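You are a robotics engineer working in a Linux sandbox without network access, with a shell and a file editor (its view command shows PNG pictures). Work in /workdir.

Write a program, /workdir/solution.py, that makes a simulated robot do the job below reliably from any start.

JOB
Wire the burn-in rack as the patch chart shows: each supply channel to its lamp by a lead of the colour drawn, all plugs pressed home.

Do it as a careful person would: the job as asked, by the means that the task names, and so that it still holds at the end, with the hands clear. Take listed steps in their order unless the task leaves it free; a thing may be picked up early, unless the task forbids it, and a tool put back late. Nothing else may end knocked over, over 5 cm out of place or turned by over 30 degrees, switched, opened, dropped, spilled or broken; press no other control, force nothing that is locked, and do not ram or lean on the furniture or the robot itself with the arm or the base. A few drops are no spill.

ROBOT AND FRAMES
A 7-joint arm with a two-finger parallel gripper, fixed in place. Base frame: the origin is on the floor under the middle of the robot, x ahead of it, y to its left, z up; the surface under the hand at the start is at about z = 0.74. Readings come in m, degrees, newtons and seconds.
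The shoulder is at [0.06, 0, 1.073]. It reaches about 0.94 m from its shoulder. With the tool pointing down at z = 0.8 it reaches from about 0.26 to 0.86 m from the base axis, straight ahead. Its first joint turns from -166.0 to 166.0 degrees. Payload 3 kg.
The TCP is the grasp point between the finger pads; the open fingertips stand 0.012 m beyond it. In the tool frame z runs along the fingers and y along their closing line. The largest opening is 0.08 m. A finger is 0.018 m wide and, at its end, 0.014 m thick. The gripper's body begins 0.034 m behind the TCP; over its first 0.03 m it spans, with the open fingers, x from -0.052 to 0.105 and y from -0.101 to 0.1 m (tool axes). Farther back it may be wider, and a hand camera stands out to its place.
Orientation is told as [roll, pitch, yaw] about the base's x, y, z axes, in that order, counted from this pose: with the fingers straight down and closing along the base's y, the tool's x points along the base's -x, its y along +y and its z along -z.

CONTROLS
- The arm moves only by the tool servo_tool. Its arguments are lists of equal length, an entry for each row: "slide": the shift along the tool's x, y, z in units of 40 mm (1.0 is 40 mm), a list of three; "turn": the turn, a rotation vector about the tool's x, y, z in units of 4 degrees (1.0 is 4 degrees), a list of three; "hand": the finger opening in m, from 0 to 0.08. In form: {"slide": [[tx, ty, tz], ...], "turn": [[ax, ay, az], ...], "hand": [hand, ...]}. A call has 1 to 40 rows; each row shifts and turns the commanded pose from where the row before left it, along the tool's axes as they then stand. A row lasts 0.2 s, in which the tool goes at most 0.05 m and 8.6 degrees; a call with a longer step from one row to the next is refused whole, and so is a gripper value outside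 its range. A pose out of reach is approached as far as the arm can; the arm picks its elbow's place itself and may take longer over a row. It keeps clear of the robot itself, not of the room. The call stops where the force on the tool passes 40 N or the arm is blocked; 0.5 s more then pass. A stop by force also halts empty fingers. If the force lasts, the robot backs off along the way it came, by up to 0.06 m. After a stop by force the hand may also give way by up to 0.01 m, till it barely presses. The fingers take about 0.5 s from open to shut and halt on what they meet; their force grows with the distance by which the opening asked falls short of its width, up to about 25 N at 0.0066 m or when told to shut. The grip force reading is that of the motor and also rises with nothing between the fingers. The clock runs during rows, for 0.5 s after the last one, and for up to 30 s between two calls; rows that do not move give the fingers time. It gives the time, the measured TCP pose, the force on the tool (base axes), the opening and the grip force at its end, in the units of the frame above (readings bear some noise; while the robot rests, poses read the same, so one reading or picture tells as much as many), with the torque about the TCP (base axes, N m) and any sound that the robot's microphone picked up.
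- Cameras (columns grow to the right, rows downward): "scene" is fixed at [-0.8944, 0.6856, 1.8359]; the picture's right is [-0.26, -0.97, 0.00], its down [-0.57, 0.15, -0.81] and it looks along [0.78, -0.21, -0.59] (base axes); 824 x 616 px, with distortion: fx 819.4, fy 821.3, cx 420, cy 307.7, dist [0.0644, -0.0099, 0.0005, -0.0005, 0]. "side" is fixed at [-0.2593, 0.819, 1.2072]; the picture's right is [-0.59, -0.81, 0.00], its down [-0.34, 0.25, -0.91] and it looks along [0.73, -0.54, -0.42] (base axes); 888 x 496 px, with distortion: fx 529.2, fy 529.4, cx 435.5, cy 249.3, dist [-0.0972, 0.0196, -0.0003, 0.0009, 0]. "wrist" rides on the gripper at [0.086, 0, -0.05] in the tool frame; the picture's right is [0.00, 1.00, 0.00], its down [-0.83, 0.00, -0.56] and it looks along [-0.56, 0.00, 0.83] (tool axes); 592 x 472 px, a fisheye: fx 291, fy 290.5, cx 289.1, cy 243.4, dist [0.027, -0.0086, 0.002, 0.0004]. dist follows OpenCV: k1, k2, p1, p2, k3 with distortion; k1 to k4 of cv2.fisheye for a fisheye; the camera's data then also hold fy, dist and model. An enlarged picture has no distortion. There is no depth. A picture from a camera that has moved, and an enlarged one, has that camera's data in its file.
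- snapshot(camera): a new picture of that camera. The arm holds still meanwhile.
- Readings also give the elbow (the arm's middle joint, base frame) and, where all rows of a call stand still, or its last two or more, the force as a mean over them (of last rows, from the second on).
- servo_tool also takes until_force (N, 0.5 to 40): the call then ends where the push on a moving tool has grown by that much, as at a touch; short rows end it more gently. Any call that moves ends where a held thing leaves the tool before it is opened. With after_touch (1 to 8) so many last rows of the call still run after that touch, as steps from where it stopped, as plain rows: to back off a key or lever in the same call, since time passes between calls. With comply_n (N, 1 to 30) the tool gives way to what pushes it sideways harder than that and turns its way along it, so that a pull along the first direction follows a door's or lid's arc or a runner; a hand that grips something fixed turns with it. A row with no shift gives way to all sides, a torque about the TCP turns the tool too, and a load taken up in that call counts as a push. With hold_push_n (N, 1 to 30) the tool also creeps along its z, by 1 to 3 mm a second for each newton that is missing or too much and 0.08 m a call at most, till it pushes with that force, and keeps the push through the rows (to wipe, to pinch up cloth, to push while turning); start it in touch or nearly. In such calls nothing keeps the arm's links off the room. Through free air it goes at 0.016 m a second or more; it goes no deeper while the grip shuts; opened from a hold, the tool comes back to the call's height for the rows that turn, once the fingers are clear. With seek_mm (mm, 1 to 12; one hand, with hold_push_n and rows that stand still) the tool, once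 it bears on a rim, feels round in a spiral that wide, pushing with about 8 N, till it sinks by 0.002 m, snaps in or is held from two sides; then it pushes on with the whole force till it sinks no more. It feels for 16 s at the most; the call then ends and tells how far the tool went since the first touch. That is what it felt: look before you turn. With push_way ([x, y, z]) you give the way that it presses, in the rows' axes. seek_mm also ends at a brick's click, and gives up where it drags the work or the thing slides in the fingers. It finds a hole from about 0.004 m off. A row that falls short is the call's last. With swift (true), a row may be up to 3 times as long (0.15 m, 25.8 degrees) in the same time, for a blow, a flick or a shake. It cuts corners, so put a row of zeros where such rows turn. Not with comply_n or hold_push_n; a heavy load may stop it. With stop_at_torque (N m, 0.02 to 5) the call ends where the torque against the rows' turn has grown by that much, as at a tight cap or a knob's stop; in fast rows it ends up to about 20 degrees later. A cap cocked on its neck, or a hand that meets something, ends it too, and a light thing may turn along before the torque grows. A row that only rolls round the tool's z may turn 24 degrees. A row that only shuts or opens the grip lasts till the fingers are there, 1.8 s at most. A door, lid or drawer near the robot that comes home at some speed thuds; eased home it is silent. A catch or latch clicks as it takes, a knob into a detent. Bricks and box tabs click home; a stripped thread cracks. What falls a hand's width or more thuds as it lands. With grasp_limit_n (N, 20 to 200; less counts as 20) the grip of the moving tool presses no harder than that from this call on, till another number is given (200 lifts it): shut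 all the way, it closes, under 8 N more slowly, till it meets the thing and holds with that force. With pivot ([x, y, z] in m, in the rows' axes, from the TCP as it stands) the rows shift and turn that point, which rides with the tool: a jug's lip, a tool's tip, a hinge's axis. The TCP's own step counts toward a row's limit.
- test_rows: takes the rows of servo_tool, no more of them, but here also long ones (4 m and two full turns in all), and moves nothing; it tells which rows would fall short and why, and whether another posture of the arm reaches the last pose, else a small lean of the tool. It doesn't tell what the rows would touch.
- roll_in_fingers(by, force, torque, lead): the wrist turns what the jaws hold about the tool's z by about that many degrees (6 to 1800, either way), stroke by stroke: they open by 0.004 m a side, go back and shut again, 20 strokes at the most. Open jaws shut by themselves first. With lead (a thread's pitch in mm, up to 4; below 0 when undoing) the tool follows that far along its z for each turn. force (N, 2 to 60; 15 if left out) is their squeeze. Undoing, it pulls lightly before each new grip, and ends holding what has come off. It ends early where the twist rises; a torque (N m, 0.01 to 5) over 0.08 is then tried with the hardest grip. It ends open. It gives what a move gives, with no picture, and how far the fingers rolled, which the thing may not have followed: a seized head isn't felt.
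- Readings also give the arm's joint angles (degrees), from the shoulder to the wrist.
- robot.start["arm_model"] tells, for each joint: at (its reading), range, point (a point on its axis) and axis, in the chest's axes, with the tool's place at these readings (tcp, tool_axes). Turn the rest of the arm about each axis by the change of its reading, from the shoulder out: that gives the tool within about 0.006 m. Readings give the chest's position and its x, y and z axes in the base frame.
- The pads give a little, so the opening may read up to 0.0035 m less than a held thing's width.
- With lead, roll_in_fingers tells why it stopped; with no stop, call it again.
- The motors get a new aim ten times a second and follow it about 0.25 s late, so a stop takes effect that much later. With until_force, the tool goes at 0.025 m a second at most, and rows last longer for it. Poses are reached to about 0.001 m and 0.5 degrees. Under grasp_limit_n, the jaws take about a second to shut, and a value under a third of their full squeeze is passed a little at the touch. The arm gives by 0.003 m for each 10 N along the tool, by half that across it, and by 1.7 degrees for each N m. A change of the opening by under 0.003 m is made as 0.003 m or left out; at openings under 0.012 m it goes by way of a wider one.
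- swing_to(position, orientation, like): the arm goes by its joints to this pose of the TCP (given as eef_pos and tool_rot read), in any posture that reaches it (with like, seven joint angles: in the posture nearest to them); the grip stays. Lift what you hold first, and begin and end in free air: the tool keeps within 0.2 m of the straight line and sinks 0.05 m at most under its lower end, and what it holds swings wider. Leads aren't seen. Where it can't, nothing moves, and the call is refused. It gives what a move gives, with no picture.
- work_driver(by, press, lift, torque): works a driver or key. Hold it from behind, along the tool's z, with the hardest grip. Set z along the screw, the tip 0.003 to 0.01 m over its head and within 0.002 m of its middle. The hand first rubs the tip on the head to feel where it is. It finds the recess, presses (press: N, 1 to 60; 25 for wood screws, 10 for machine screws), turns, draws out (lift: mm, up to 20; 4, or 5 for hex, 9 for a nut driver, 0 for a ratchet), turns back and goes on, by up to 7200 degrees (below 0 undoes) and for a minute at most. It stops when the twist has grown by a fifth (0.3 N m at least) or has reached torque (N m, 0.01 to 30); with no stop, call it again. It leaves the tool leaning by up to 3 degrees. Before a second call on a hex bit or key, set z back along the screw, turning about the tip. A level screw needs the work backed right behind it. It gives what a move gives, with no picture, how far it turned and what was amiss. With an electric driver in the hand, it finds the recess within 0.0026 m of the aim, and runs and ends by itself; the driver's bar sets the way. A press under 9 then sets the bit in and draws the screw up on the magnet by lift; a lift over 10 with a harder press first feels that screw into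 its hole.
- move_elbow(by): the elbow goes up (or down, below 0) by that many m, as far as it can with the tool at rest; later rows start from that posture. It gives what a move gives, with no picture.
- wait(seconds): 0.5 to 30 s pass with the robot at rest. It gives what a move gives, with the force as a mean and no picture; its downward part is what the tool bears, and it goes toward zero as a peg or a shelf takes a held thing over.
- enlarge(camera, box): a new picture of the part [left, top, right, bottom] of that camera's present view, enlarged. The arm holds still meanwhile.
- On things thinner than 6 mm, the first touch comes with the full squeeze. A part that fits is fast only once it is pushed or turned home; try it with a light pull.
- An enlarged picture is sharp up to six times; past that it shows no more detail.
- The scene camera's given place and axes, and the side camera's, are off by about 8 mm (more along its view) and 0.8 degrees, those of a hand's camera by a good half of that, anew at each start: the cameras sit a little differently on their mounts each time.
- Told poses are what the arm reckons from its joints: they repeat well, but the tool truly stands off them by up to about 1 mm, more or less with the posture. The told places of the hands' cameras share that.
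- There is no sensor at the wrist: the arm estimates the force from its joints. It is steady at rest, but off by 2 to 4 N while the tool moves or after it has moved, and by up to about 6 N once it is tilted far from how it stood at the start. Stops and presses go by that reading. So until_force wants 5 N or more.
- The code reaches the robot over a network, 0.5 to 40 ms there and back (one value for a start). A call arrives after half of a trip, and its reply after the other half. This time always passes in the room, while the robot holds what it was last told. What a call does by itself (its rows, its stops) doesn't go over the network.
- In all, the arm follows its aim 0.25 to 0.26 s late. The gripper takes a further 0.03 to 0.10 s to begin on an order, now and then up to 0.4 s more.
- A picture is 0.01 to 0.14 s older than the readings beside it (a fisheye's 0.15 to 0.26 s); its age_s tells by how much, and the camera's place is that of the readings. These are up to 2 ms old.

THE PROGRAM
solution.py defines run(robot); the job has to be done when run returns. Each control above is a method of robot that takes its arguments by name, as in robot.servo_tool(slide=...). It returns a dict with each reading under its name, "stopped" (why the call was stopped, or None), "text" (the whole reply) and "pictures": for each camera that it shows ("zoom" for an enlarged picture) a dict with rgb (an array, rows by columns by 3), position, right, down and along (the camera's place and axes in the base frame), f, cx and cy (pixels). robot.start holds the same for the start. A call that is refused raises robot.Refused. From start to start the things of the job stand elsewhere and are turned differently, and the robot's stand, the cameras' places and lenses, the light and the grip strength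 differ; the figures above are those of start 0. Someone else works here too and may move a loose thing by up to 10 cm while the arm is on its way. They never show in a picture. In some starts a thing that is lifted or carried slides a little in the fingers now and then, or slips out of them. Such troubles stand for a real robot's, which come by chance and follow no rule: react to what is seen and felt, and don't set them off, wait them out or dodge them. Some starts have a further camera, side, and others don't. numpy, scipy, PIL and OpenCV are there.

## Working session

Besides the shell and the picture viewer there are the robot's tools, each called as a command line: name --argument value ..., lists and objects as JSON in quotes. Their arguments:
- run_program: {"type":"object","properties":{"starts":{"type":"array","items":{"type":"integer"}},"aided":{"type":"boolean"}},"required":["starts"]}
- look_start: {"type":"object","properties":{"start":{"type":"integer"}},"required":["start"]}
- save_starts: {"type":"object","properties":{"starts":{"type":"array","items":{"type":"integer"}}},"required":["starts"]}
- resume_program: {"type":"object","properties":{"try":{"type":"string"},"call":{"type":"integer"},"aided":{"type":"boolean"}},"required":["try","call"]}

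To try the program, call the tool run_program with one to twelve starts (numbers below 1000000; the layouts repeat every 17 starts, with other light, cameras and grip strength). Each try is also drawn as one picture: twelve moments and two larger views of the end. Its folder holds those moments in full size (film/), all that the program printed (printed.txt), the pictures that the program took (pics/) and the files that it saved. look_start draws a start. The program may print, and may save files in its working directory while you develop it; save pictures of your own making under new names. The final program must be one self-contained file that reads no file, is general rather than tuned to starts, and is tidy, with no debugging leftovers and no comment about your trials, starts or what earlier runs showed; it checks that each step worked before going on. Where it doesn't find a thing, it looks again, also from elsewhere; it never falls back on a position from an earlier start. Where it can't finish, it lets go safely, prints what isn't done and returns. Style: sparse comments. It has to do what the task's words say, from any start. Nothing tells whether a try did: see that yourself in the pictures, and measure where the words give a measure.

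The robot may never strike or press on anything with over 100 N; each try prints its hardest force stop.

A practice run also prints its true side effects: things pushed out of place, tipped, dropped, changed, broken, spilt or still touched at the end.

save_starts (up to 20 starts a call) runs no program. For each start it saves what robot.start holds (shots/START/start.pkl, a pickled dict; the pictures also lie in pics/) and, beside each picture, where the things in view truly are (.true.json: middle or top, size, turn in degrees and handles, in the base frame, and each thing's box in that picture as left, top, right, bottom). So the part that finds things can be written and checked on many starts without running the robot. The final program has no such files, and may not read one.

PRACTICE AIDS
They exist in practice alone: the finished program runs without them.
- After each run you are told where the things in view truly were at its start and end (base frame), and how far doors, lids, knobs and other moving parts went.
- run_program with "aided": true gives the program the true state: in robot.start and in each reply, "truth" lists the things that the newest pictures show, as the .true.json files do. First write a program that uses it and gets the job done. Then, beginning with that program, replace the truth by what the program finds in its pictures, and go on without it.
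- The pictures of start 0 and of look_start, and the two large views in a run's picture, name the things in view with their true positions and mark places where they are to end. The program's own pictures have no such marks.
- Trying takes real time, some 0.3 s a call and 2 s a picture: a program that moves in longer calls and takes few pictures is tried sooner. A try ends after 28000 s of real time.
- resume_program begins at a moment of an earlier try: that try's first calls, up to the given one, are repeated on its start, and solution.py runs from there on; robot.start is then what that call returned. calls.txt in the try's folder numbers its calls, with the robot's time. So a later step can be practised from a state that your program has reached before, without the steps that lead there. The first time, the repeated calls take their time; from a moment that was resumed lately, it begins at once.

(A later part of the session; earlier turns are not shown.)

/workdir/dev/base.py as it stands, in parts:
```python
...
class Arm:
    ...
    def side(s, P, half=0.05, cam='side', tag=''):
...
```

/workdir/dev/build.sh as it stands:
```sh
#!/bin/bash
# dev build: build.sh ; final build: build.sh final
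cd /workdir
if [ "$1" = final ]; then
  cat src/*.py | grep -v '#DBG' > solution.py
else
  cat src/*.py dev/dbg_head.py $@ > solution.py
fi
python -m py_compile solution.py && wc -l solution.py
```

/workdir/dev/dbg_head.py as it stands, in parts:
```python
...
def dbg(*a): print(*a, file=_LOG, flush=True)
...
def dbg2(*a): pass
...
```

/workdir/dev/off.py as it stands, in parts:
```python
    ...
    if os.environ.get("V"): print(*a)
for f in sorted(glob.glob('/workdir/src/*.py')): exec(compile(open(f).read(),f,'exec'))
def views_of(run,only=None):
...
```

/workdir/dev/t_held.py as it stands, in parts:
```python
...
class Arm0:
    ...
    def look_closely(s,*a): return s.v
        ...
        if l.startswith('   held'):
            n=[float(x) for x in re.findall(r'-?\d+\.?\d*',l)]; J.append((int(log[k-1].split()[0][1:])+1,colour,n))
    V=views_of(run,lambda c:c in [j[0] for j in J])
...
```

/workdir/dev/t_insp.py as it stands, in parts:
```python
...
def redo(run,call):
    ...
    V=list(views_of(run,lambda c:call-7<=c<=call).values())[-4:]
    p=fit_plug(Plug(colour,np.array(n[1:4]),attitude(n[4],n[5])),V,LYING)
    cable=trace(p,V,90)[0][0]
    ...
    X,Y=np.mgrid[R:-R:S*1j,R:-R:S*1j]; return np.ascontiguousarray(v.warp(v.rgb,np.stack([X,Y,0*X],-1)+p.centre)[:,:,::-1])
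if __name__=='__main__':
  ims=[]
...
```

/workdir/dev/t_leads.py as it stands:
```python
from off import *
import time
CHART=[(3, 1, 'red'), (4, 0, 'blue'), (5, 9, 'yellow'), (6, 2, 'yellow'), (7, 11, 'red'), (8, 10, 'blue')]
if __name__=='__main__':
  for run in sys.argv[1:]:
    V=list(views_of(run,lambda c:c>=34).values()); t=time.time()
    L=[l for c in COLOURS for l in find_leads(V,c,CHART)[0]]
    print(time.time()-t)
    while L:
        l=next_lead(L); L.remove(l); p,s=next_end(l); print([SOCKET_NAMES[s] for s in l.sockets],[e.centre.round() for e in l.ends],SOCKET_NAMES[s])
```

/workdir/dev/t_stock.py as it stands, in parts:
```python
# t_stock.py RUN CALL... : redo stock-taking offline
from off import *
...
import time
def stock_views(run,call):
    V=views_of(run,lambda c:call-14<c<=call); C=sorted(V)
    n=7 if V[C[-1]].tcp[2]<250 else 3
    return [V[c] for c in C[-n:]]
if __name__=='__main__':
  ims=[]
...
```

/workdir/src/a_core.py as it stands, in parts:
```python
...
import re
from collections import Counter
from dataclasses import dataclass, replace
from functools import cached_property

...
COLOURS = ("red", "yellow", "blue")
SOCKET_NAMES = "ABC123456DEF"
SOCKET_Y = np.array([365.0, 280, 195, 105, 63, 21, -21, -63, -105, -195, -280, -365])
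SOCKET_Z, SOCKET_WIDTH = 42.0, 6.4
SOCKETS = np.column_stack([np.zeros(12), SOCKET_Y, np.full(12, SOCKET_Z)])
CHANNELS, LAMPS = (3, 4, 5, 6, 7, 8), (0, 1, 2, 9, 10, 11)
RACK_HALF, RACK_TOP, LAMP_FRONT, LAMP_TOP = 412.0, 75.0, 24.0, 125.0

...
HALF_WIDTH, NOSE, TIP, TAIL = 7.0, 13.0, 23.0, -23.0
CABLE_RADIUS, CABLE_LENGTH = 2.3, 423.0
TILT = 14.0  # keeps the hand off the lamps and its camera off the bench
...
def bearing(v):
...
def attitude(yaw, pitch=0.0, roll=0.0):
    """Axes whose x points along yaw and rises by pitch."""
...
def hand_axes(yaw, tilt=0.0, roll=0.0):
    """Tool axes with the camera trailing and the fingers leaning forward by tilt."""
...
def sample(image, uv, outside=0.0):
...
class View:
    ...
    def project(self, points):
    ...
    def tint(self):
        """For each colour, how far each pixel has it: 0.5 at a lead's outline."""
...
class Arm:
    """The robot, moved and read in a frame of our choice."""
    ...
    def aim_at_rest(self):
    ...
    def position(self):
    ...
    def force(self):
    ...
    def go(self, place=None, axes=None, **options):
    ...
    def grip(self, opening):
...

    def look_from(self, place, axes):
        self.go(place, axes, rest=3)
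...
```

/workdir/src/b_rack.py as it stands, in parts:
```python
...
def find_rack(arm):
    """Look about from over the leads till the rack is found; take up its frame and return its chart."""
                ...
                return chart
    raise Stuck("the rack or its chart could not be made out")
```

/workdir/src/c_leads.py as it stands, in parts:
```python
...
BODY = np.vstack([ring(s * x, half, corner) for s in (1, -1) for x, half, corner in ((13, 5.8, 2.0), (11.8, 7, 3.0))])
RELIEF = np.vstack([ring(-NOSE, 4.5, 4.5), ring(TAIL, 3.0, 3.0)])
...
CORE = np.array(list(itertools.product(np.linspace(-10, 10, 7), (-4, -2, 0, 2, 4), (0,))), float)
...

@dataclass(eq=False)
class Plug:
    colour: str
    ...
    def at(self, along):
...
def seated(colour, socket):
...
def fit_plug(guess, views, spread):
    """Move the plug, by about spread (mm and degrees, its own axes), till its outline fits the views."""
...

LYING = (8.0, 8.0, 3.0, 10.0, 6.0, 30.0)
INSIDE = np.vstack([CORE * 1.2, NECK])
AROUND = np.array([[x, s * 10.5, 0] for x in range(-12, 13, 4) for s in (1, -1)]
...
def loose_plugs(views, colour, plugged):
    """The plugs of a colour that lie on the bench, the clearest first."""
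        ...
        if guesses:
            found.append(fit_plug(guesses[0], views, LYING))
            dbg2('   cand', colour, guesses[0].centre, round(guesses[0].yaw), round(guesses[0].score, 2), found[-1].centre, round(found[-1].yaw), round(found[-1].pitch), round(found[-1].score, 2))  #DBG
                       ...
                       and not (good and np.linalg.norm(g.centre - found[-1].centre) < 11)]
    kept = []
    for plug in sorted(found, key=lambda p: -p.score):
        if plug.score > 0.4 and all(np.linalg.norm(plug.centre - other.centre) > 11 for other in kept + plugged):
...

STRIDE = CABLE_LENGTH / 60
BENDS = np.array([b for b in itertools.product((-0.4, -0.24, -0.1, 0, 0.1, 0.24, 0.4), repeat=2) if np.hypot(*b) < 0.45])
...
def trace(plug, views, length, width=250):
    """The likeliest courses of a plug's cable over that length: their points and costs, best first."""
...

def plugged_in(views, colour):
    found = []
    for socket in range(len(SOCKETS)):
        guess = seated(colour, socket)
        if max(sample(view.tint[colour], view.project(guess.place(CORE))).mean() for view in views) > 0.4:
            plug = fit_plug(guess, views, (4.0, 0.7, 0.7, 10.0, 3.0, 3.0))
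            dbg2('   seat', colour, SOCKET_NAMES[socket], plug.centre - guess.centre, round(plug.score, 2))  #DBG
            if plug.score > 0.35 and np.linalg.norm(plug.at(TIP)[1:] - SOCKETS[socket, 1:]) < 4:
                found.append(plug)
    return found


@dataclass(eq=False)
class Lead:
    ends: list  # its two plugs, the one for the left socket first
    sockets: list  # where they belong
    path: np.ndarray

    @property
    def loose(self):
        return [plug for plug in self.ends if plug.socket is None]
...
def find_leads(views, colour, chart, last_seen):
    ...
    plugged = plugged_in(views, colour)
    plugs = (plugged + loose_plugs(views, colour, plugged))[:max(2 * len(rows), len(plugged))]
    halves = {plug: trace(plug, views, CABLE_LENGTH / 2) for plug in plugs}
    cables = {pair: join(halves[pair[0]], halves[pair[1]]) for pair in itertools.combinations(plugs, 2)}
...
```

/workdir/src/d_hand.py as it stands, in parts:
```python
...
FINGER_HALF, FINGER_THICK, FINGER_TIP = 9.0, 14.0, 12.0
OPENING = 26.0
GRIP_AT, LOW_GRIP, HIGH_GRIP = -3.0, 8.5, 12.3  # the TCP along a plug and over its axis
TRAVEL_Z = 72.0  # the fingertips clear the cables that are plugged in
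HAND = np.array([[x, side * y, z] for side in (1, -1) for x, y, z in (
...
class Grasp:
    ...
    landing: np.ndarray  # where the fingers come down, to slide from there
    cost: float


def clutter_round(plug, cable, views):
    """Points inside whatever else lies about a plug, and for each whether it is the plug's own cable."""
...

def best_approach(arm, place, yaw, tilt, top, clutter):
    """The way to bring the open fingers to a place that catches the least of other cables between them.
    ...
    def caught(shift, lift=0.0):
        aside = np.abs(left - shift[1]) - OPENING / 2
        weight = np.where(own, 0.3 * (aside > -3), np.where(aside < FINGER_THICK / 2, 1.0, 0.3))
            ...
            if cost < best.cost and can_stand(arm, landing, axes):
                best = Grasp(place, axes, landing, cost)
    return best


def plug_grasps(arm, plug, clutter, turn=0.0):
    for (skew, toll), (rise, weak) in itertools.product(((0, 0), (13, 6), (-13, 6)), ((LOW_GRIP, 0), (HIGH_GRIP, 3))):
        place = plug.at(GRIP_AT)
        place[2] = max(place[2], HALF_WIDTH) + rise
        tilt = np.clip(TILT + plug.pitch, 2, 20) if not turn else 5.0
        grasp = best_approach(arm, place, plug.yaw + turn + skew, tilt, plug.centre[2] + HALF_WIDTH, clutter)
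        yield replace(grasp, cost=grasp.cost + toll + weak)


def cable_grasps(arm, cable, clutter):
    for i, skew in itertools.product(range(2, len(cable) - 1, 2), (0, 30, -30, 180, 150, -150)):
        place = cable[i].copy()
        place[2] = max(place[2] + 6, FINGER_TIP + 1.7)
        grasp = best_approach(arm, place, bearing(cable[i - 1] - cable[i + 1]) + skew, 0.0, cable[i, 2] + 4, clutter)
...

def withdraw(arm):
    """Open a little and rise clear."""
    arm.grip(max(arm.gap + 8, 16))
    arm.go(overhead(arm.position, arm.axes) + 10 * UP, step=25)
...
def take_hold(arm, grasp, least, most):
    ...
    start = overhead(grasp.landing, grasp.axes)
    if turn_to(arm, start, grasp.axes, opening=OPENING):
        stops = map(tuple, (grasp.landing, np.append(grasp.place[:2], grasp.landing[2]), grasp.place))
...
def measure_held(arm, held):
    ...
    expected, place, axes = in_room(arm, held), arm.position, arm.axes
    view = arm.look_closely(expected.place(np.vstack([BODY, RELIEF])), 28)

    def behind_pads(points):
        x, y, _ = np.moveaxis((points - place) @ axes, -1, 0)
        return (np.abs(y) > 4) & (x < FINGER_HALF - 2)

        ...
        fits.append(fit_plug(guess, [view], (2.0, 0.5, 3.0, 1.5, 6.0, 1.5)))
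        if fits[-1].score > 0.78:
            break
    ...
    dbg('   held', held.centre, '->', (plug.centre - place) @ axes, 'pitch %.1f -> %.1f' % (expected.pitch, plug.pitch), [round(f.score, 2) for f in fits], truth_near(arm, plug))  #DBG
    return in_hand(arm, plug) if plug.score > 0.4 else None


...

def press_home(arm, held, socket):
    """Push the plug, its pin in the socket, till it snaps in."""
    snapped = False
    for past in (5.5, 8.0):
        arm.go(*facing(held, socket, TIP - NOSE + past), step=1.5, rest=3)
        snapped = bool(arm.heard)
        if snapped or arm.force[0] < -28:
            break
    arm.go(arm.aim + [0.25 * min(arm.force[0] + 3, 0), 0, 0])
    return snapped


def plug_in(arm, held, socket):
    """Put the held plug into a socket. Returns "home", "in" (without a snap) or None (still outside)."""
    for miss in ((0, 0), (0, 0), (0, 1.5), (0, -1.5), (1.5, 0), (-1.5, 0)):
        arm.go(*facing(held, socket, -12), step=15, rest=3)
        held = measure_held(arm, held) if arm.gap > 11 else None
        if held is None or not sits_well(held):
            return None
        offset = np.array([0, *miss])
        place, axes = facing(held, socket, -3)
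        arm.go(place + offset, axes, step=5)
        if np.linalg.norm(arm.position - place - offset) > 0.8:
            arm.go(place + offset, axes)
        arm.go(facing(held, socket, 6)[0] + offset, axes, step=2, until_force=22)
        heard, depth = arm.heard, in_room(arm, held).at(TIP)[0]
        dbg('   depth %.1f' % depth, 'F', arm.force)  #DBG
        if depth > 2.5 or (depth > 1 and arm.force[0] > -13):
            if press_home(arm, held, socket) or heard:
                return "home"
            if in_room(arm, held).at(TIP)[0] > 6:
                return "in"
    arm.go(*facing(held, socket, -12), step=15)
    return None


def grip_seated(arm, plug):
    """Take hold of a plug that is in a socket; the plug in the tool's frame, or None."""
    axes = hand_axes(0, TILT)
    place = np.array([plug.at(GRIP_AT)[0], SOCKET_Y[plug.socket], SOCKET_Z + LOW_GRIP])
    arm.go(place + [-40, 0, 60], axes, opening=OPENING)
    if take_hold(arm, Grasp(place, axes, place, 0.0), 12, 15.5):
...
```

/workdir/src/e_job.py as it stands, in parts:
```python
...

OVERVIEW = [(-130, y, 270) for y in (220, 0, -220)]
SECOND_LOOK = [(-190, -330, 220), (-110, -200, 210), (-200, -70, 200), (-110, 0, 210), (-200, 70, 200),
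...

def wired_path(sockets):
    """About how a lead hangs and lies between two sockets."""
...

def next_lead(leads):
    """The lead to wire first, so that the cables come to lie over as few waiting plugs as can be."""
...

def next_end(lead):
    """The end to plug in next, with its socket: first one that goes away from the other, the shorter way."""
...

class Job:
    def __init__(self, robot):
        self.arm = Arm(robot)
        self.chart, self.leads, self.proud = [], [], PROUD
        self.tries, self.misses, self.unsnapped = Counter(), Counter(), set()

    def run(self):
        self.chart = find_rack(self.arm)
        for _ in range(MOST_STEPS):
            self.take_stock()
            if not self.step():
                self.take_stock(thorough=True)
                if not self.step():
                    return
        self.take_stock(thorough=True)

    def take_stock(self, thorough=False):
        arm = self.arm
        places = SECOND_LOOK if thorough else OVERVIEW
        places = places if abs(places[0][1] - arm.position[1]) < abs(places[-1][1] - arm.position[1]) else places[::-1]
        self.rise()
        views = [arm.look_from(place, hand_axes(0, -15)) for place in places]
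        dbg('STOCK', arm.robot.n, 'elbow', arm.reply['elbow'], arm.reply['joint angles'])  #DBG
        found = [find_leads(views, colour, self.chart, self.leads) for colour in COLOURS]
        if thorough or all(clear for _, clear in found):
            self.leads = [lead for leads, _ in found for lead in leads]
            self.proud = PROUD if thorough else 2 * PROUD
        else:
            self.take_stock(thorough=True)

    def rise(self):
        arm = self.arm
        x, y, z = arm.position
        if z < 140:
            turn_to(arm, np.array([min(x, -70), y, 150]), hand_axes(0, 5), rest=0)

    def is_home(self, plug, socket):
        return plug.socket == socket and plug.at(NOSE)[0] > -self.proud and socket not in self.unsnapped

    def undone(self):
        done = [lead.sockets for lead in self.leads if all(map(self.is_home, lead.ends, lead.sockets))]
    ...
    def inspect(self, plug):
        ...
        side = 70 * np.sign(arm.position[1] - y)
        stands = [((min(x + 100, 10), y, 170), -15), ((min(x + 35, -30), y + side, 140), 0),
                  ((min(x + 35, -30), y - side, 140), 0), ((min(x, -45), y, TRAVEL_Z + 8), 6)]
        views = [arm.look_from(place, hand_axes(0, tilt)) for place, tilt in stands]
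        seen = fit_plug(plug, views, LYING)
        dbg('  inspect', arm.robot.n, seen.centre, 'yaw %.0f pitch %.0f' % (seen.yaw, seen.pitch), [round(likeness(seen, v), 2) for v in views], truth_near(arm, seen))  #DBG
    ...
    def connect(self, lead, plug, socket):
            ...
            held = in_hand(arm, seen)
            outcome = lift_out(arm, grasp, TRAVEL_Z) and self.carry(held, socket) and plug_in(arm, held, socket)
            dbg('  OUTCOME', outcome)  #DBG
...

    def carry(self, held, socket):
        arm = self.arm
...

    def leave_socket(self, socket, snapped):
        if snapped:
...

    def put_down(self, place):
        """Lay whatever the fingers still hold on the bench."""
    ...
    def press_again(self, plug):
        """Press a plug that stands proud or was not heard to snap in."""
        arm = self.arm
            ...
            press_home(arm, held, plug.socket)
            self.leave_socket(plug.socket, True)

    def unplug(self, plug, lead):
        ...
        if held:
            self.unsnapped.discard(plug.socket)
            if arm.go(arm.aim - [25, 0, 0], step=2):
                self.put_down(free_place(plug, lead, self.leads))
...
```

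```bash
cd /workdir; python - <<'EOF'
def sub(f, a, b):
    s=open(f).read(); assert s.count(a)==1, (f,a); open(f,'w').write(s.replace(a,b))
def between(f, a, b, new):
    s=open(f).read(); i=s.index(a); j=s.index(b,i) if b else len(s); open(f,'w').write(s[:i]+new+s[j:])
A='src/a_core.py'; B='src/b_rack.py'; C='src/c_leads.py'; D='src/d_hand.py'; E='src/e_job.py'
sub(D,'(np.abs(y) > 4) & (x < FINGER_HALF - 2)','(np.abs(y) > 5.3) & (x < FINGER_HALF - 2)')
EOF
cd dev; python t_held.py 008_start2 008_start3 | sed 's/  */ /g' | cut -c1-250
```

```text
43 held [-0.81 -0. 8.98] -> [-0.74 1.07 9.12] pitch 0.0 -> -2.9 [0.78] off [0.9 1.4 0.8] dpitch -1
71 held [-0.31 -0. 8.9 ] -> [-0.03 1.02 8.59] pitch 0.1 -> -2.2 [0.83] off [1. 1.4 1.1] dpitch -1
99 held [-0.88 -0. 8.25] -> [-0.57 1.13 8. ] pitch 0.1 -> -2.4 [0.84] off [-0.1 1.4 1.4] dpitch -1
128 held [-0.63 -0. 8.31] -> [-0.44 1.12 7.78] pitch 0.1 -> -1.7 [0.87] off [-0.4 1.4 0.9] dpitch -1
157 held [-0.07 0. 9.15] -> [-1.34 1.23 9.56] pitch 0.1 -> 3.9 [0.74, 0.74, 0.72, 0.69, 0.78] 
185 held [-0.9 0. 9.18] -> [-1.06 0.94 9.08] pitch -0.1 -> -2.2 [0.84] 
236 held [0.32 0. 9.39] -> [-6.37 1.11 10.16] pitch 0.0 -> -3.5 [0.53, 0.39, 0.53, 0.41, 0.31, 0.41, 0.73, 0.43, 0.0, 0.3, 0.5, 0.38, 0.54, 0.45, 0.29, 0.0, 0.0, 0.0, 0.69, 0.0] off [-1.7 0.6 1.3] dpitch -3
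241 held [-0.45 0. 6.11] -> [-4.77 0.67 8.55] pitch 0.1 -> 0.4 [0.56, 0.57, 0.56, 0.39, 0.56, 0.66, 0.55, 0.0, 0.44, 0.52, 0.53, 0.54, 0.55, 0.36, 0.48, 0.0, 0.0, 0.0, 0.43, 0.0] off [-3.9 0.9 2.4] dpitch -4
246 held [-1.11 0. 6.23] -> [-1.49 0.59 6.39] pitch -0.2 -> 0.2 [0.58, 0.57, 0.53, 0.43, 0.54, 0.0, 0.0, 0.0, 0.57, 0.56, 0.55, 0.54, 0.5, 0.37, 0.52, 0.0, 0.0, 0.0, 0.46, 0.0] off [-7.2 0.3 2.9] dpitch -6
251 held [-1.46 -0. 6.41] -> [-1.52 0.56 6.58] pitch 0.2 -> -1.7 [0.57, 0.59, 0.54, 0.42, 0.56, 0.0, 0.0, 0.0, 0.42, 0.45, 0.54, 0.55, 0.51, 0.38, 0.57, 0.0, 0.0, 0.0, 0.41, 0.0] off [-7. 0.8 3.1] dpitch -6
256 held [-1.63 0. 6.71] -> [-1.85 0.55 6.71] pitch -0.4 -> 1.0 [0.6, 0.6, 0.56, 0.49, 0.58, 0.0, 0.0, 0.0, 0.51, 0.0, 0.5, 0.55, 0.49, 0.42, 0.53, 0.0, 0.0, 0.0, 0.47, 0.0] off [-7. 0.7 3. ] dpitch -6
261 held [-1.91 -0. 6.76] -> [-1.97 0.69 6.85] pitch -0.1 -> 0.6 [0.61, 0.6, 0.58, 0.41, 0.58, 0.0, 0.0, 0.0, 0.49, 0.0, 0.55, 0.54, 0.49, 0.36, 0.54, 0.0, 0.0, 0.0, 0.0, 0.0] off [-5.8 1. 2.2] dpitch -5
291 held [-0.92 -0. 9.05] -> [-0.45 1.11 8.41] pitch 0.1 -> -0.5 [0.81] off [-0.7 1.3 1.2] dpitch -1
321 held [ 0.23 0. 12.86] -> [-4.41 1.07 12.08] pitch 0.0 -> 2.0 [0.69, 0.36, 0.69, 0.64, 0.11, 0.72, 0.53, 0.8] off [0.5 1. 0.5] dpitch -1
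351 held [-1.59 -0. 8.04] -> [-1.49 1.02 7.71] pitch 0.0 -> 0.1 [0.81] off [0.1 1.2 0.5] dpitch -1
379 held [-0.87 0. 8.37] -> [-0.54 1.17 7.83] pitch 0.1 -> -1.5 [0.83] off [-0.7 1.2 0.7] dpitch -1
407 held [0.2 0. 8.34] -> [0.41 1.05 7.94] pitch -0.0 -> 0.3 [0.8] off [-0.9 0.8 1.1] dpitch -2
436 held [0.22 0. 8.4 ] -> [1.31 1.25 8.2 ] pitch -0.1 -> -2.5 [0.78] off [0.3 1.2 1.2] dpitch -1
43 held [-1.06 0. 8.33] -> [-0.9 0.03 7.87] pitch -0.1 -> -1.1 [0.86] off [ 0.2 -0.7 0.9] dpitch -0
71 held [-0.09 -0. 9.32] -> [-0.69 0.15 7.75] pitch -0.2 -> -0.6 [0.87] off [-0.6 -0.5 1.2] dpitch -1
99 held [-0.87 0. 8.5 ] -> [-0.85 0.01 8.21] pitch -0.1 -> -1.4 [0.85] off [ 0.6 -0.3 0.8] dpitch -0
143 held [-0.59 -0. 9.98] -> [-0.65 0.11 8.97] pitch -0.0 -> -1.1 [0.91] off [ 0. -0.7 1.2] dpitch -0
185 held [-0.88 -0. 9.35] -> [-0.62 0.18 9.01] pitch -0.2 -> -1.8 [0.83] off [ 0.6 -0.2 0.8] dpitch -1
336 held [-0.83 -0. 8.84] -> [-0.79 0.09 8.97] pitch -0.1 -> -1.8 [0.82] off [ 0.5 -0.4 0.7] dpitch -1
450 held [-0.58 -0. 8.09] -> [0.38 0.33 8.54] pitch -0.1 -> -0.5 [0.8] off [-0.4 -0.2 1. ] dpitch -3
493 held [ 0.38 -0. 13.23] -> [-0.19 0.37 13.2 ] pitch -0.2 -> -1.3 [0.93] off [0.8 0.2 0.6] dpitch 1
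535 held [-0.59 -0. 9.58] -> [-0.6 -0.02 8.86] pitch 0.1 -> -1.2 [0.79] off [ 0.8 -0.1 1.1] dpitch -0
577 held [-0.29 -0. 8.27] -> [-0.54 0. 7.61] pitch -0.1 -> -1.4 [0.85] 
619 held [-0.86 0. 8.65] -> [-0.64 0.06 8.18] pitch 0.0 -> -0.9 [0.83] 
698 held [-0.85 0. 8.89] -> [-0.86 -0.02 7.85] pitch 0.2 -> -1.4 [0.79] 
740 held [-0.24 -0. 8.87] -> [ 0.12 -0.05 8.34] pitch -0.0 -> -2.1 [0.82] off [-0.1 -0.3 0.6] dpitch -0
783 held [-0.07 -0. 8.27] -> [0.44 0.17 7.93] pitch -0.0 -> -2.5 [0.84] off [-0.5 0.4 0.6] dpitch -0
```

```bash
cd /workdir; cat > dev/ed.py <<'EOF'
def sub(f, a, b):
    s=open(f).read(); assert s.count(a)==1, (f,s.count(a),a); open(f,'w').write(s.replace(a,b))
def between(f, a, b, new):
    s=open(f).read(); i=s.index(a); j=s.index(b,i) if b else len(s); open(f,'w').write(s[:i]+new+s[j:])
A,B,C,D,E=['/workdir/src/'+n+'.py' for n in ('a_core','b_rack','c_leads','d_hand','e_job')]
EOF
python - <<'EOF'
import sys; sys.path.insert(0,'dev')
from ed import *
sub(A,'''    def look_from(''','''    def untwist(self):
        """In free air, bring the elbow back over the arm if it has wandered to one side."""
        place, angles = list(self.reply["eef_pos"]), list(self.reply["tool_rot"])
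        if abs(self.reply["joint angles"][2]) > 50:
            with suppress(self.robot.Refused):
                self.reply = self.robot.swing_to(position=place, orientation=angles,
                                                 like=[bearing(place), 0, 0, 120, 0, 60, bearing(place) - angles[2]])
            self.aim_at_rest()
            dbg('UNTWIST', self.reply['joint angles'])  #DBG

    def look_from(''')
sub(A,'from collections import Counter\n','from collections import Counter\nfrom contextlib import suppress\n')
sub(A,'RACK_HALF, RACK_TOP, LAMP_FRONT, LAMP_TOP = 412.0, 75.0, 24.0, 125.0','RACK_TOP, LAMP_FRONT, LAMP_TOP = 75.0, 24.0, 125.0')
sub(B,'the rack or its chart could not be made out','the rack or its chart could not be made out, so nothing is wired')

sub(C,'''LYING = (8.0, 8.0, 3.0, 10.0, 6.0, 30.0)
''','''def fit_loose(guess, views):
    """Fit a plug that most likely lies flat, but may be propped up or hang."""
    plug = fit_plug(guess, views, (8.0, 8.0, 3.0, 10.0, 6.0, 30.0))
    if 0.1 < plug.score < 0.7:
        askew = fit_plug(plug, views, (8.0, 8.0, 8.0, 25.0, 25.0, 30.0))
        if askew.score > plug.score + 0.05:
            return askew
    return plug


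def fit_seated(colour, socket, views):
    """The plug of that colour in a socket, home or half out; None if there is none."""
    home = seated(colour, socket)
    fits = [fit_plug(home, views, (4.0, 0.7, 0.7, 10.0, 3.0, 3.0))]
    if fits[0].score < 0.7:
        half_out = fit_plug(replace(home, centre=home.at(-6)), views, (3.0, 2.5, 2.5, 10.0, 10.0, 10.0))
        fits.append(replace(half_out, score=half_out.score - 0.1))
    dbg2('   seat', colour, SOCKET_NAMES[socket], [(p.centre - home.centre, round(p.score, 2)) for p in fits])  #DBG
    fits = [plug for plug in fits if plug.score > 0.35 and np.linalg.norm((plug.at(TIP) - SOCKETS[socket])[1:]) < 4]
    return max(fits, key=lambda plug: plug.score, default=None)


''')
sub(C,'fit_plug(guesses[0], views, LYING)','fit_loose(guesses[0], views)')
between(C,'    kept = []\n','STRIDE = ','''    return distinct(found, plugged)


def distinct(found, known):
    kept = []
    for plug in sorted(found, key=lambda p: -p.score):
        if plug.score > 0.4 and all(np.linalg.norm(plug.centre - other.centre) > 11 for other in kept + known):
            kept.append(plug)
    return kept


''')
between(C,'def plugged_in(','@dataclass(eq=False)\nclass Lead','''def plugged_in(views, colour):
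    def tinted(socket):
        core = seated(colour, socket).place(CORE - [3, 0, 0])
        return max(sample(view.tint[colour], view.project(core)).mean() for view in views) > 0.4

    found = [fit_seated(colour, socket, views) for socket in range(len(SOCKETS)) if tinted(socket)]
    return [plug for plug in found if plug]


def far_end(plug, views):
    """Follow a plug's cable to the plug at its other end."""
    path = trace(plug, views, CABLE_LENGTH)[0][0]
    x, y, z = way = (path[-2] - path[-5]) / np.linalg.norm(path[-2] - path[-5])
    axes = attitude(bearing(way), np.degrees(np.arctan2(z, np.hypot(x, y))))
    fits = [fit_loose(Plug(plug.colour, path[-1] + ahead * way, axes), views) for ahead in range(2, 45, 7)]
    dbg2('   far end', path[-1], [(p.centre.round(), round(p.yaw), round(p.pitch), round(p.score, 2)) for p in fits])  #DBG
    return max(fits, key=lambda fit: fit.score)


''')
sub(C,'''    plugs = (plugged + loose_plugs(views, colour, plugged))[:max(2 * len(rows), len(plugged))]
''','''    plugs = plugged + loose_plugs(views, colour, plugged)
    if len(plugs) < 2 * len(rows):
        plugs += distinct([far_end(plug, views) for plug in plugs], plugs)
    plugs = plugs[:max(2 * len(rows), len(plugged))]
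''')

sub(D,'''    cost: float

''','''    cost: float
    opening: float = OPENING

''')
sub(D,'def best_approach(arm, place, yaw, tilt, top, clutter):','def best_approach(arm, place, yaw, tilt, top, clutter, opening=OPENING):')
sub(D,'np.abs(left - shift[1]) - OPENING / 2','np.abs(left - shift[1]) - opening / 2')
sub(D,'''                best = Grasp(place, axes, landing, cost)
    return best''','''                best = Grasp(place, axes, landing, cost)
    return replace(best, opening=opening)''')
between(D,'def plug_grasps(','def cable_grasps','''def plug_grasps(arm, plug, clutter, turn=0.0):
    """Ways to take a plug; one that is taken askew turns straight as the fingers close."""
    skews = ((0, OPENING, 0), (13, OPENING, 6), (-13, OPENING, 6), (28, 35.0, 12), (-28, 35.0, 12))
    for (skew, opening, toll), (rise, weak) in itertools.product(skews, ((LOW_GRIP, 0), (HIGH_GRIP, 3))):
        place = plug.at(GRIP_AT)
        place[2] = max(place[2], HALF_WIDTH) + rise
        tilt = np.clip(TILT + plug.pitch, 2, 20) if not turn else 5.0
        top = plug.centre[2] + HALF_WIDTH
        grasp = best_approach(arm, place, plug.yaw + turn + skew, tilt, top, clutter, opening)
        yield replace(grasp, cost=grasp.cost + toll + weak)


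''')
sub(D,'arm.grip(max(arm.gap + 8, 16))','arm.grip(max(arm.gap + 4, OPENING))')
sub(D,'turn_to(arm, start, grasp.axes, opening=OPENING)','turn_to(arm, start, grasp.axes, opening=grasp.opening)')
sub(D,'np.vstack([BODY, RELIEF])), 28)','np.vstack([BODY, RELIEF])), 40)')
sub(D,'if fits[-1].score > 0.78:','if fits[-1].score > 0.76:')
between(D,'def press_home(','def grip_seated','''def press_home(arm, held, socket):
    """Push the plug, its pin in the socket, till it snaps in; whether it was heard to."""
    snapped = False
    for past in (5.5, 8.0):
        arm.go(*facing(held, socket, TIP - NOSE + past), step=1.5, rest=3)
        snapped = "snap" in arm.heard
        if snapped or arm.force[0] < -28:
            break
    arm.go(arm.aim + [0.25 * min(arm.force[0] + 3, 0), 0, 0])
    return snapped


def plug_in(arm, held, socket):
    """Put the held plug into a socket; False if it is still outside."""
    for miss in ((0, 0), (0, 0), (0, 1.5), (0, -1.5), (1.5, 0), (-1.5, 0)):
        arm.go(*facing(held, socket, -STAND_OFF), step=15, rest=3)
        held = measure_held(arm, held) if arm.gap > 11 else None
        if held is None or not sits_well(held):
            return False
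        offset = np.array([0, *miss])
        place, axes = facing(held, socket, -3)
        arm.go(place + offset, axes, step=5)
        if np.linalg.norm(arm.position - place - offset) > 0.8:
            arm.go(place + offset, axes)
        arm.go(facing(held, socket, 6)[0] + offset, axes, step=2, until_force=22)
        depth = in_room(arm, held).at(TIP)[0]
        dbg('   depth %.1f' % depth, 'F', arm.force)  #DBG
        if "snap" in arm.heard:
            return True
        if depth > 2.5 or (depth > 1 and arm.force[0] > -13):
            if press_home(arm, held, socket) or in_room(arm, held).at(TIP)[0] > 6:
                return True
    arm.go(*facing(held, socket, -STAND_OFF), step=15)
    return False


''')
sub(D,'TRAVEL_Z = 72.0','STAND_OFF = 14.0  # from the pin to the panel while the plug is lined up\nTRAVEL_Z = 72.0')
sub(D,'''    place = np.array([plug.at(GRIP_AT)[0], SOCKET_Y[plug.socket], SOCKET_Z + LOW_GRIP])
''','''    place = np.array([plug.at(GRIP_AT - 2)[0], SOCKET_Y[plug.socket], SOCKET_Z + LOW_GRIP])
''')
sub(D,'''        return in_hand(arm, plug)
    return None''','''        return in_hand(arm, replace(plug, centre=np.append(plug.centre[0], SOCKETS[plug.socket, 1:]), axes=np.eye(3)))
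    return None''')

between(E,'OVERVIEW = ','def wired_path','''OVERVIEW = [(-115, y, 270) for y in (220, 0, -220)]
SECOND_LOOK = [(-170, 330, 220), (-95, 200, 210), (-200, 70, 200), (-95, 0, 210), (-200, -70, 200),
               (-95, -200, 210), (-170, -330, 220)]
MOST_STEPS, MOST_TRIES = 60, 9
PROUD_FROM_AFAR, PROUD = 3.0, 1.1  # a plug that is seen to stand out farther is not home


''')
between(E,'def next_lead(','def next_end','''def clasps(path, lead):
    """How often a loose lead would be wound round one that is wired along that path."""
    loop = np.vstack([path[0] + [100, 0, 0], path, path[-1] + [100, 0, 0]])[:, :2].astype(np.float32)
    ends, sockets = ([cv2.pointPolygonTest(loop, tuple(place[:2]), False) > 0 for place in places]
                     for places in ([plug.centre for plug in lead.ends], SOCKETS[lead.sockets]))
    return np.not_equal(ends, sockets).sum() if ends[0] != ends[1] else 0


def next_lead(leads):
    """The lead to wire first, so that few cables come to lie over waiting plugs or to be wound round another."""
    paths = {lead: wired_path(lead.sockets) for lead in leads}
    cost = {(a, b): sum(crowding(paths[a], plug.centre) for plug in b.loose)
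            + 0.3 * sum(crowding(b.path, plug.centre) for plug in a.loose)
            + clasps(paths[a], b) * (np.ptp(SOCKET_Y[b.sockets]) / 170) ** 2
            for a, b in itertools.permutations(leads, 2)}
    return min(itertools.permutations(leads), key=lambda order: sum(map(cost.get, itertools.combinations(order, 2))))[0]


''')
between(E,'class Job:','    def undone(','''class Job:
    def __init__(self, robot):
        self.arm = Arm(robot)
        self.chart, self.leads, self.proud = [], [], PROUD_FROM_AFAR
        self.tries, self.misses = Counter(), Counter()

    def run(self):
        self.chart = find_rack(self.arm)
        for _ in range(MOST_STEPS):
            self.take_stock()
            if self.step():
                continue
            if self.undone():
                self.take_stock(thorough=True)
            self.check_seats()
            if not self.step():
                return
        self.take_stock(thorough=True)
        self.check_seats()

    def look_over(self, places):
        arm = self.arm
        return [arm.look_from(place, hand_axes(0, -15)) for place in places[::1 if arm.position[1] > 0 else -1]]

    def take_stock(self, thorough=False):
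        """Find all leads anew, with more pictures where the first leave a doubt."""
        self.rise()
        views = self.look_over(OVERVIEW)
        self.arm.untwist()
        dbg('STOCK', self.arm.robot.n)  #DBG
        found = [] if thorough else [find_leads(views, colour, self.chart, self.leads) for colour in COLOURS]
        if thorough or not all(clear for _, clear in found):
            views += self.look_over(SECOND_LOOK)
            dbg('STOCK', self.arm.robot.n, 'thorough')  #DBG
            found = [find_leads(views, colour, self.chart, self.leads) for colour in COLOURS]
        self.leads, self.proud = [lead for leads, _ in found for lead in leads], PROUD_FROM_AFAR

    def check_seats(self):
        """Measure from close above how far the plugs stand out of their sockets."""
        for group in np.arange(len(SOCKETS)).reshape(-1, 3):
            self.arm.go((40, 0.9 * SOCKET_Y[group].mean(), 165), hand_axes(0), rest=3)
            view = self.arm.look_closely(np.vstack([SOCKETS[group], SOCKETS[group] - [50, 0, 0]]), 25)
            for lead in self.leads:
                lead.ends = [plug.socket in group and fit_seated(plug.colour, plug.socket, [view]) or plug
                             for plug in lead.ends]
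        self.proud = PROUD
        dbg('SEATS', self.arm.robot.n, sorted('%s%+.1f %.2f' % (SOCKET_NAMES[p.socket], p.at(NOSE)[0], p.score) for lead in self.leads for p in lead.ends if p.socket is not None))  #DBG

    def rise(self):
        x, y, z = self.arm.position
        if z < 140:
            turn_to(self.arm, np.array([min(x, -70), y, 150]), hand_axes(0, 5), rest=0)

    def is_home(self, plug, socket):
        return plug.socket == socket and plug.at(NOSE)[0] > -self.proud

''')
sub(E,'((min(x + 100, 10), y, 170), -15)','((min(x + 85, 40), y, 160), 0)')
sub(E,'fit_plug(plug, views, LYING)','fit_loose(plug, views)')
between(E,'            outcome = lift_out(','    def carry','''            if lift_out(arm, grasp, TRAVEL_Z) and self.carry(held, socket) and plug_in(arm, held, socket):
                dbg('  OUTCOME home')  #DBG
                lead.ends[lead.ends.index(plug)] = seated(plug.colour, socket)
                withdraw(arm)
            else:
                dbg('  OUTCOME out')  #DBG
                self.put_down(free_place(plug, lead, self.leads))

''')
sub(E,'facing(held, socket, -12)','facing(held, socket, -STAND_OFF)')
between(E,'    def leave_socket','    def put_down','')
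sub(E,'Press a plug that stands proud or was not heard to snap in.','Press home a plug that stands proud.')
sub(E,'            self.leave_socket(plug.socket, True)\n','            withdraw(arm)\n')
sub(E,'            self.unsnapped.discard(plug.socket)\n','')
EOF
cd dev; sed -i 's/fit_plug(Plug(colour,np.array(n\[1:4\]),attitude(n\[4\],n\[5\])),V,LYING)/fit_loose(Plug(colour,np.array(n[1:4]),attitude(n[4],n[5])),V)/' t_insp.py
python - <<'EOF'
import re
s=open('t_stock.py').read()
s=s[:s.index('def stock_views')]+'''def stock_views(run,call):
    V=views_of(run,lambda c:call-26<c<=call); C=sorted(V)
    n=10 if V[C[-1]].tcp[2]<250 else 3
    return [V[c] for c in C[-n:]]
'''+s[s.index("if __name__"):]
open('t_stock.py','w').write(s)
EOF
C=blue V=1 P=1 python t_stock.py 008_start4 383 397 007_start1 367 2>&1 | grep -v "cand\|seat" | cut -c1-420;  C=red V=1 python t_stock.py 008_start3 156 349 421 2>&1 | grep -v "cand" | cut -c1-220; C=yellow V=1 python t_stock.py 009_start4 126 163 2>&1 | grep -v "cand" | cut -c1-220
```

```text
008_start4 383
   blue ['2-0.7 0.88', '6-0.4 0.87', 'E-0.6 0.82', '-90,301,11/9 0.92'] [54, 615, 615]
3.4s
008_start4 397
   blue ['2-0.6 0.89', '6-0.4 0.86', 'E-0.3 0.83', '-90,301,12/9 0.91'] [38, 615, 615]
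7.6s
007_start1 367
   far end [ -37.38 -278.78   44.37] [(array([ -24., -279.,   43.]), -2, 6, 0.32), (array([ -14., -280.,   43.]), 0, 1, 0.84), (array([ -14., -280.,   43.]), 0, 1, 0.85), (array([ -14., -280.,   43.]), 0, 1, 0.85), (array([ -14., -280.,   43.]), 0, 1, 0.85), (array([  -1., -279.,   53.]), -7, 14, 0.02), (array([   5., -280.,   55.]), -3, 14, 0.0)]
   far end [ -37.57 -104.32   44.72] [(array([ -32., -103.,   46.]), 1, 19, 0.08), (array([ -14., -105.,   43.]), 0, 2, 0.81), (array([ -14., -105.,   43.]), 0, 1, 0.86), (array([ -14., -105.,   43.]), 0, 1, 0.86), (array([ -13., -105.,   43.]), 0, 2, 0.85), (array([  -3., -104.,   56.]), 6, 18, 0.0), (array([   4., -104.,   58.]), 5, 18, 0.0)]
   far end [-111.5   165.86   14.41] [(array([-110.,  167.,   15.]), 48, 23, 0.04), (array([-106.,  172.,   18.]), 46, 23, 0.04), (array([-102.,  176.,   19.]), 45, 23, 0.06), (array([-98., 180.,  22.]), 45, 23, 0.05), (array([-93., 182.,  25.]), 36, 22, 0.02), (array([-88., 186.,  27.]), 40, 22, 0.01), (array([-82., 192.,  31.]), 39, 22, 0.0)]
   blue ['6-0.3 0.86', 'E-0.3 0.84', '-123,129,8/46 0.77'] [-5, 305, 309]
5.8s
008_start3 156
   seat red B [(array([-3.72, -0.39, -0.26]), 0.1), (array([-5.32, -2.76, -0.62]), 0.67)]
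   seat red 1 [(array([-0.83, -0.21,  0.28]), 0.85)]
   red ['B-5.3 0.67', '1-0.8 0.85', '-84,-222,7/-40 0.82', '-45,-174,7/-40 0.81'] [27, 616, 616]
3.3s
008_start3 349
   seat red B [(array([-2.69, -0.02, -0.07]), 0.04), (array([-5.08, -3.45, -0.66]), 0.39)]
   seat red 1 [(array([-1.62, -0.17,  0.17]), 0.85)]
   red ['B-5.1 0.39', '1-1.6 0.85', '-84,-222,7/-39 0.81', '-44,-175,7/-38 0.77'] [30, 616, 616]
3.2s
008_start3 421
   seat red B [(array([-3.04, -0.04, -0.07]), 0.04), (array([-5.04, -2.87, -1.33]), 0.47)]
   seat red 1 [(array([-2.6 ,  0.67,  0.18]), 0.69), (array([-3.56,  1.14,  0.52]), 0.7)]
   red ['B-5.0 0.47', '1-3.6 0.70', '-84,-221,7/-39 0.81', '-44,-174,7/-39 0.81'] [22, 616, 616]
3.2s
009_start4 126
   seat yellow 3 [(array([-5.15, -1.02, -0.09]), 0.48), (array([-5.46, -2.06, -1.26]), 0.7)]
   yellow ['3-5.5 0.70', '-107,-113,7/42 0.81', '-80,85,7/-15 0.80', '-97,26,7/-16 0.76'] [30, 605, 606]
2.0s
009_start4 163
   seat yellow 3 [(array([-2.54, -0.1 , -0.43]), 0.73)]
   yellow ['3-2.5 0.73', '-107,-113,7/44 0.81', '-80,86,7/-16 0.81', '-97,26,7/-16 0.76'] [31, 605, 606]
2.9s
```

```bash
cd /workdir; python - <<'EOF'
import sys; sys.path.insert(0,'dev')
from ed import *
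between(C,'def far_end(','@dataclass(eq=False)\nclass Lead','''def far_end(plug, views):
    """Follow a plug's cable to the plug at its other end, lying or in the air."""
    path = trace(plug, views, CABLE_LENGTH)[0][0]
    end, way = path[-1], path[-2] - path[-5]
    poses = [(np.append(end[:2], HALF_WIDTH), attitude(bearing(way))),
             (end, attitude(bearing(way), np.degrees(np.arctan2(way[2], np.hypot(*way[:2])))))]
    fits = [fit_loose(Plug(plug.colour, place + ahead * axes[:, 0], axes), views)
            for place, axes in poses for ahead in range(5, 45, 7)]
    dbg2('   far end', end, [(p.centre.round(), round(p.yaw), round(p.pitch), round(p.score, 2)) for p in fits if p.score > 0.2])  #DBG
    return max(fits, key=lambda fit: fit.score)


''')
sub(C,'distinct(found, plugged)','distinct(found, plugged, 0.4)')
sub(C,'def distinct(found, known):','def distinct(found, known, least):')
sub(C,'if plug.score > 0.4 and all(','if plug.score > least and all(')
sub(C,'for plug in plugs], plugs)','for plug in plugs], plugs, 0.25)')
sub(C,'if plug.score > 0.35 and np.linalg.norm((plug','if plug.score > 0.3 and np.linalg.norm((plug')
EOF
cd dev; C=blue V=1 P=1 python t_stock.py  007_start1 367 106 147 2>&1 | grep -v "cand\|seat" | cut -c1-320; cd ..; dev/build.sh
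```

```text
007_start1 367
   far end [ -37.38 -278.78   44.37] [(array([ -20., -280.,   43.]), -2, 4, 0.46), (array([ -14., -280.,   43.]), 0, 1, 0.85), (array([ -14., -280.,   43.]), 0, 1, 0.85), (array([ -14., -280.,   43.]), 0, 1, 0.85), (array([ -13., -280.,   43.]), -2, -3, 0.78)]
   far end [ -37.57 -104.32   44.72] [(array([ -20., -105.,   42.]), -1, 7, 0.43), (array([ -14., -105.,   43.]), 0, 1, 0.86), (array([ -14., -105.,   43.]), 0, 1, 0.86), (array([ -14., -105.,   43.]), 0, 1, 0.86)]
   far end [-111.5   165.86   14.41] [(array([-97., 187.,   8.]), 56, -4, 0.33), (array([-95., 188.,   6.]), 54, -1, 0.3), (array([-95., 189.,   7.]), 54, -1, 0.3), (array([-95., 189.,   7.]), 53, -10, 0.27)]
   blue ['6-0.3 0.86', 'E-0.3 0.84', '-123,129,8/46 0.77', '-96,187,8/55 0.33'] [296, 615, 615]
5.2s
007_start1 106
   blue ['-91,-315,6/0 0.87', '-90,-253,7/-1 0.85', '-85,178,7/12 0.74', '-98,195,8/50 0.67'] [75, 619, 619]
2.7s
007_start1 147
   blue ['-91,-315,7/-1 0.85', '-90,-253,7/-1 0.85', '-84,178,7/13 0.75', '-98,194,8/52 0.69'] [73, 619, 619]
2.8s
1305 solution.py
```

```bash
cd /workdir; python - <<'EOF'
import sys; sys.path.insert(0,'dev')
from ed import *
between(C,'def distinct(','STRIDE = ','''def distinct(found, known, least):
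    """The good fits, best first, but none twice and none that is in fact in a socket."""
    kept = []
    for plug in sorted(found, key=lambda p: -p.score):
        if (plug.score > least and (plug.at(TIP)[0] < 0 or plug.centre[2] < 25)
                and all(np.linalg.norm(plug.centre - other.centre) > 11 for other in kept + known)):
            kept.append(plug)
    return kept


''')
EOF
cat > dev/sum.sh <<'EOF'
#!/bin/bash
# sum.sh RUNPREFIX : a short account of the runs
for d in /workdir/runs/$1*; do echo "== $(basename $d) $(grep -c thorough $d/log.txt) thorough, $(grep -c UNTWIST $d/log.txt) untwist"
grep "^CONNECT\|ASIDE\|OUTCOME\|^PRESS\|^UNPLUG\|  grasp\|^SEATS\|pop\|thud\|FAILED" $d/log.txt | python3 -c "
import sys,re
out=''
for l in sys.stdin:
    w=l.split(); n=[round(float(x)) for x in re.findall(r'-?\d+\.?\d*',l)]
    if w[0]=='CONNECT': out+=' | %s%s(%d,%d)'%(w[1][0],w[-3],n[0],n[1])
    elif w[0]=='grasp':
        c=re.search(r'cost (\S+)',l).group(1); out+='' if c=='0.0' else ' c'+c.split('.')[0]
    elif w[0]=='ASIDE': out+=' ASIDE'
    elif w[0]=='OUTCOME': out+=' ok' if w[1]=='home' else ' OUT'
    elif w[0] in('PRESS','UNPLUG'): out+=' | %s %s'%(w[0],w[1])
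    elif w[0]=='SEATS': x=[float(v) for v in re.findall(r'[A-F1-6]([-+]\d+\.\d)',l)]; out+=' | SEATS%s n%d %.1f..%.1f'%(w[1],len(x),min(x+[9]),max(x+[-9]))
    else: out+=' ['+w[0]+(' pop' if 'pop' in l else '')+(' thud' if 'thud' in l else '')+(' short' if 'FAILED None' in l else ' '+re.sub(r'.*row \d+: ','',l)[:22].strip() if 'FAILED' in l else '')+']'
print(out)"
done
EOF
chmod +x dev/sum.sh; dev/build.sh
```

```text
1307 solution.py
```

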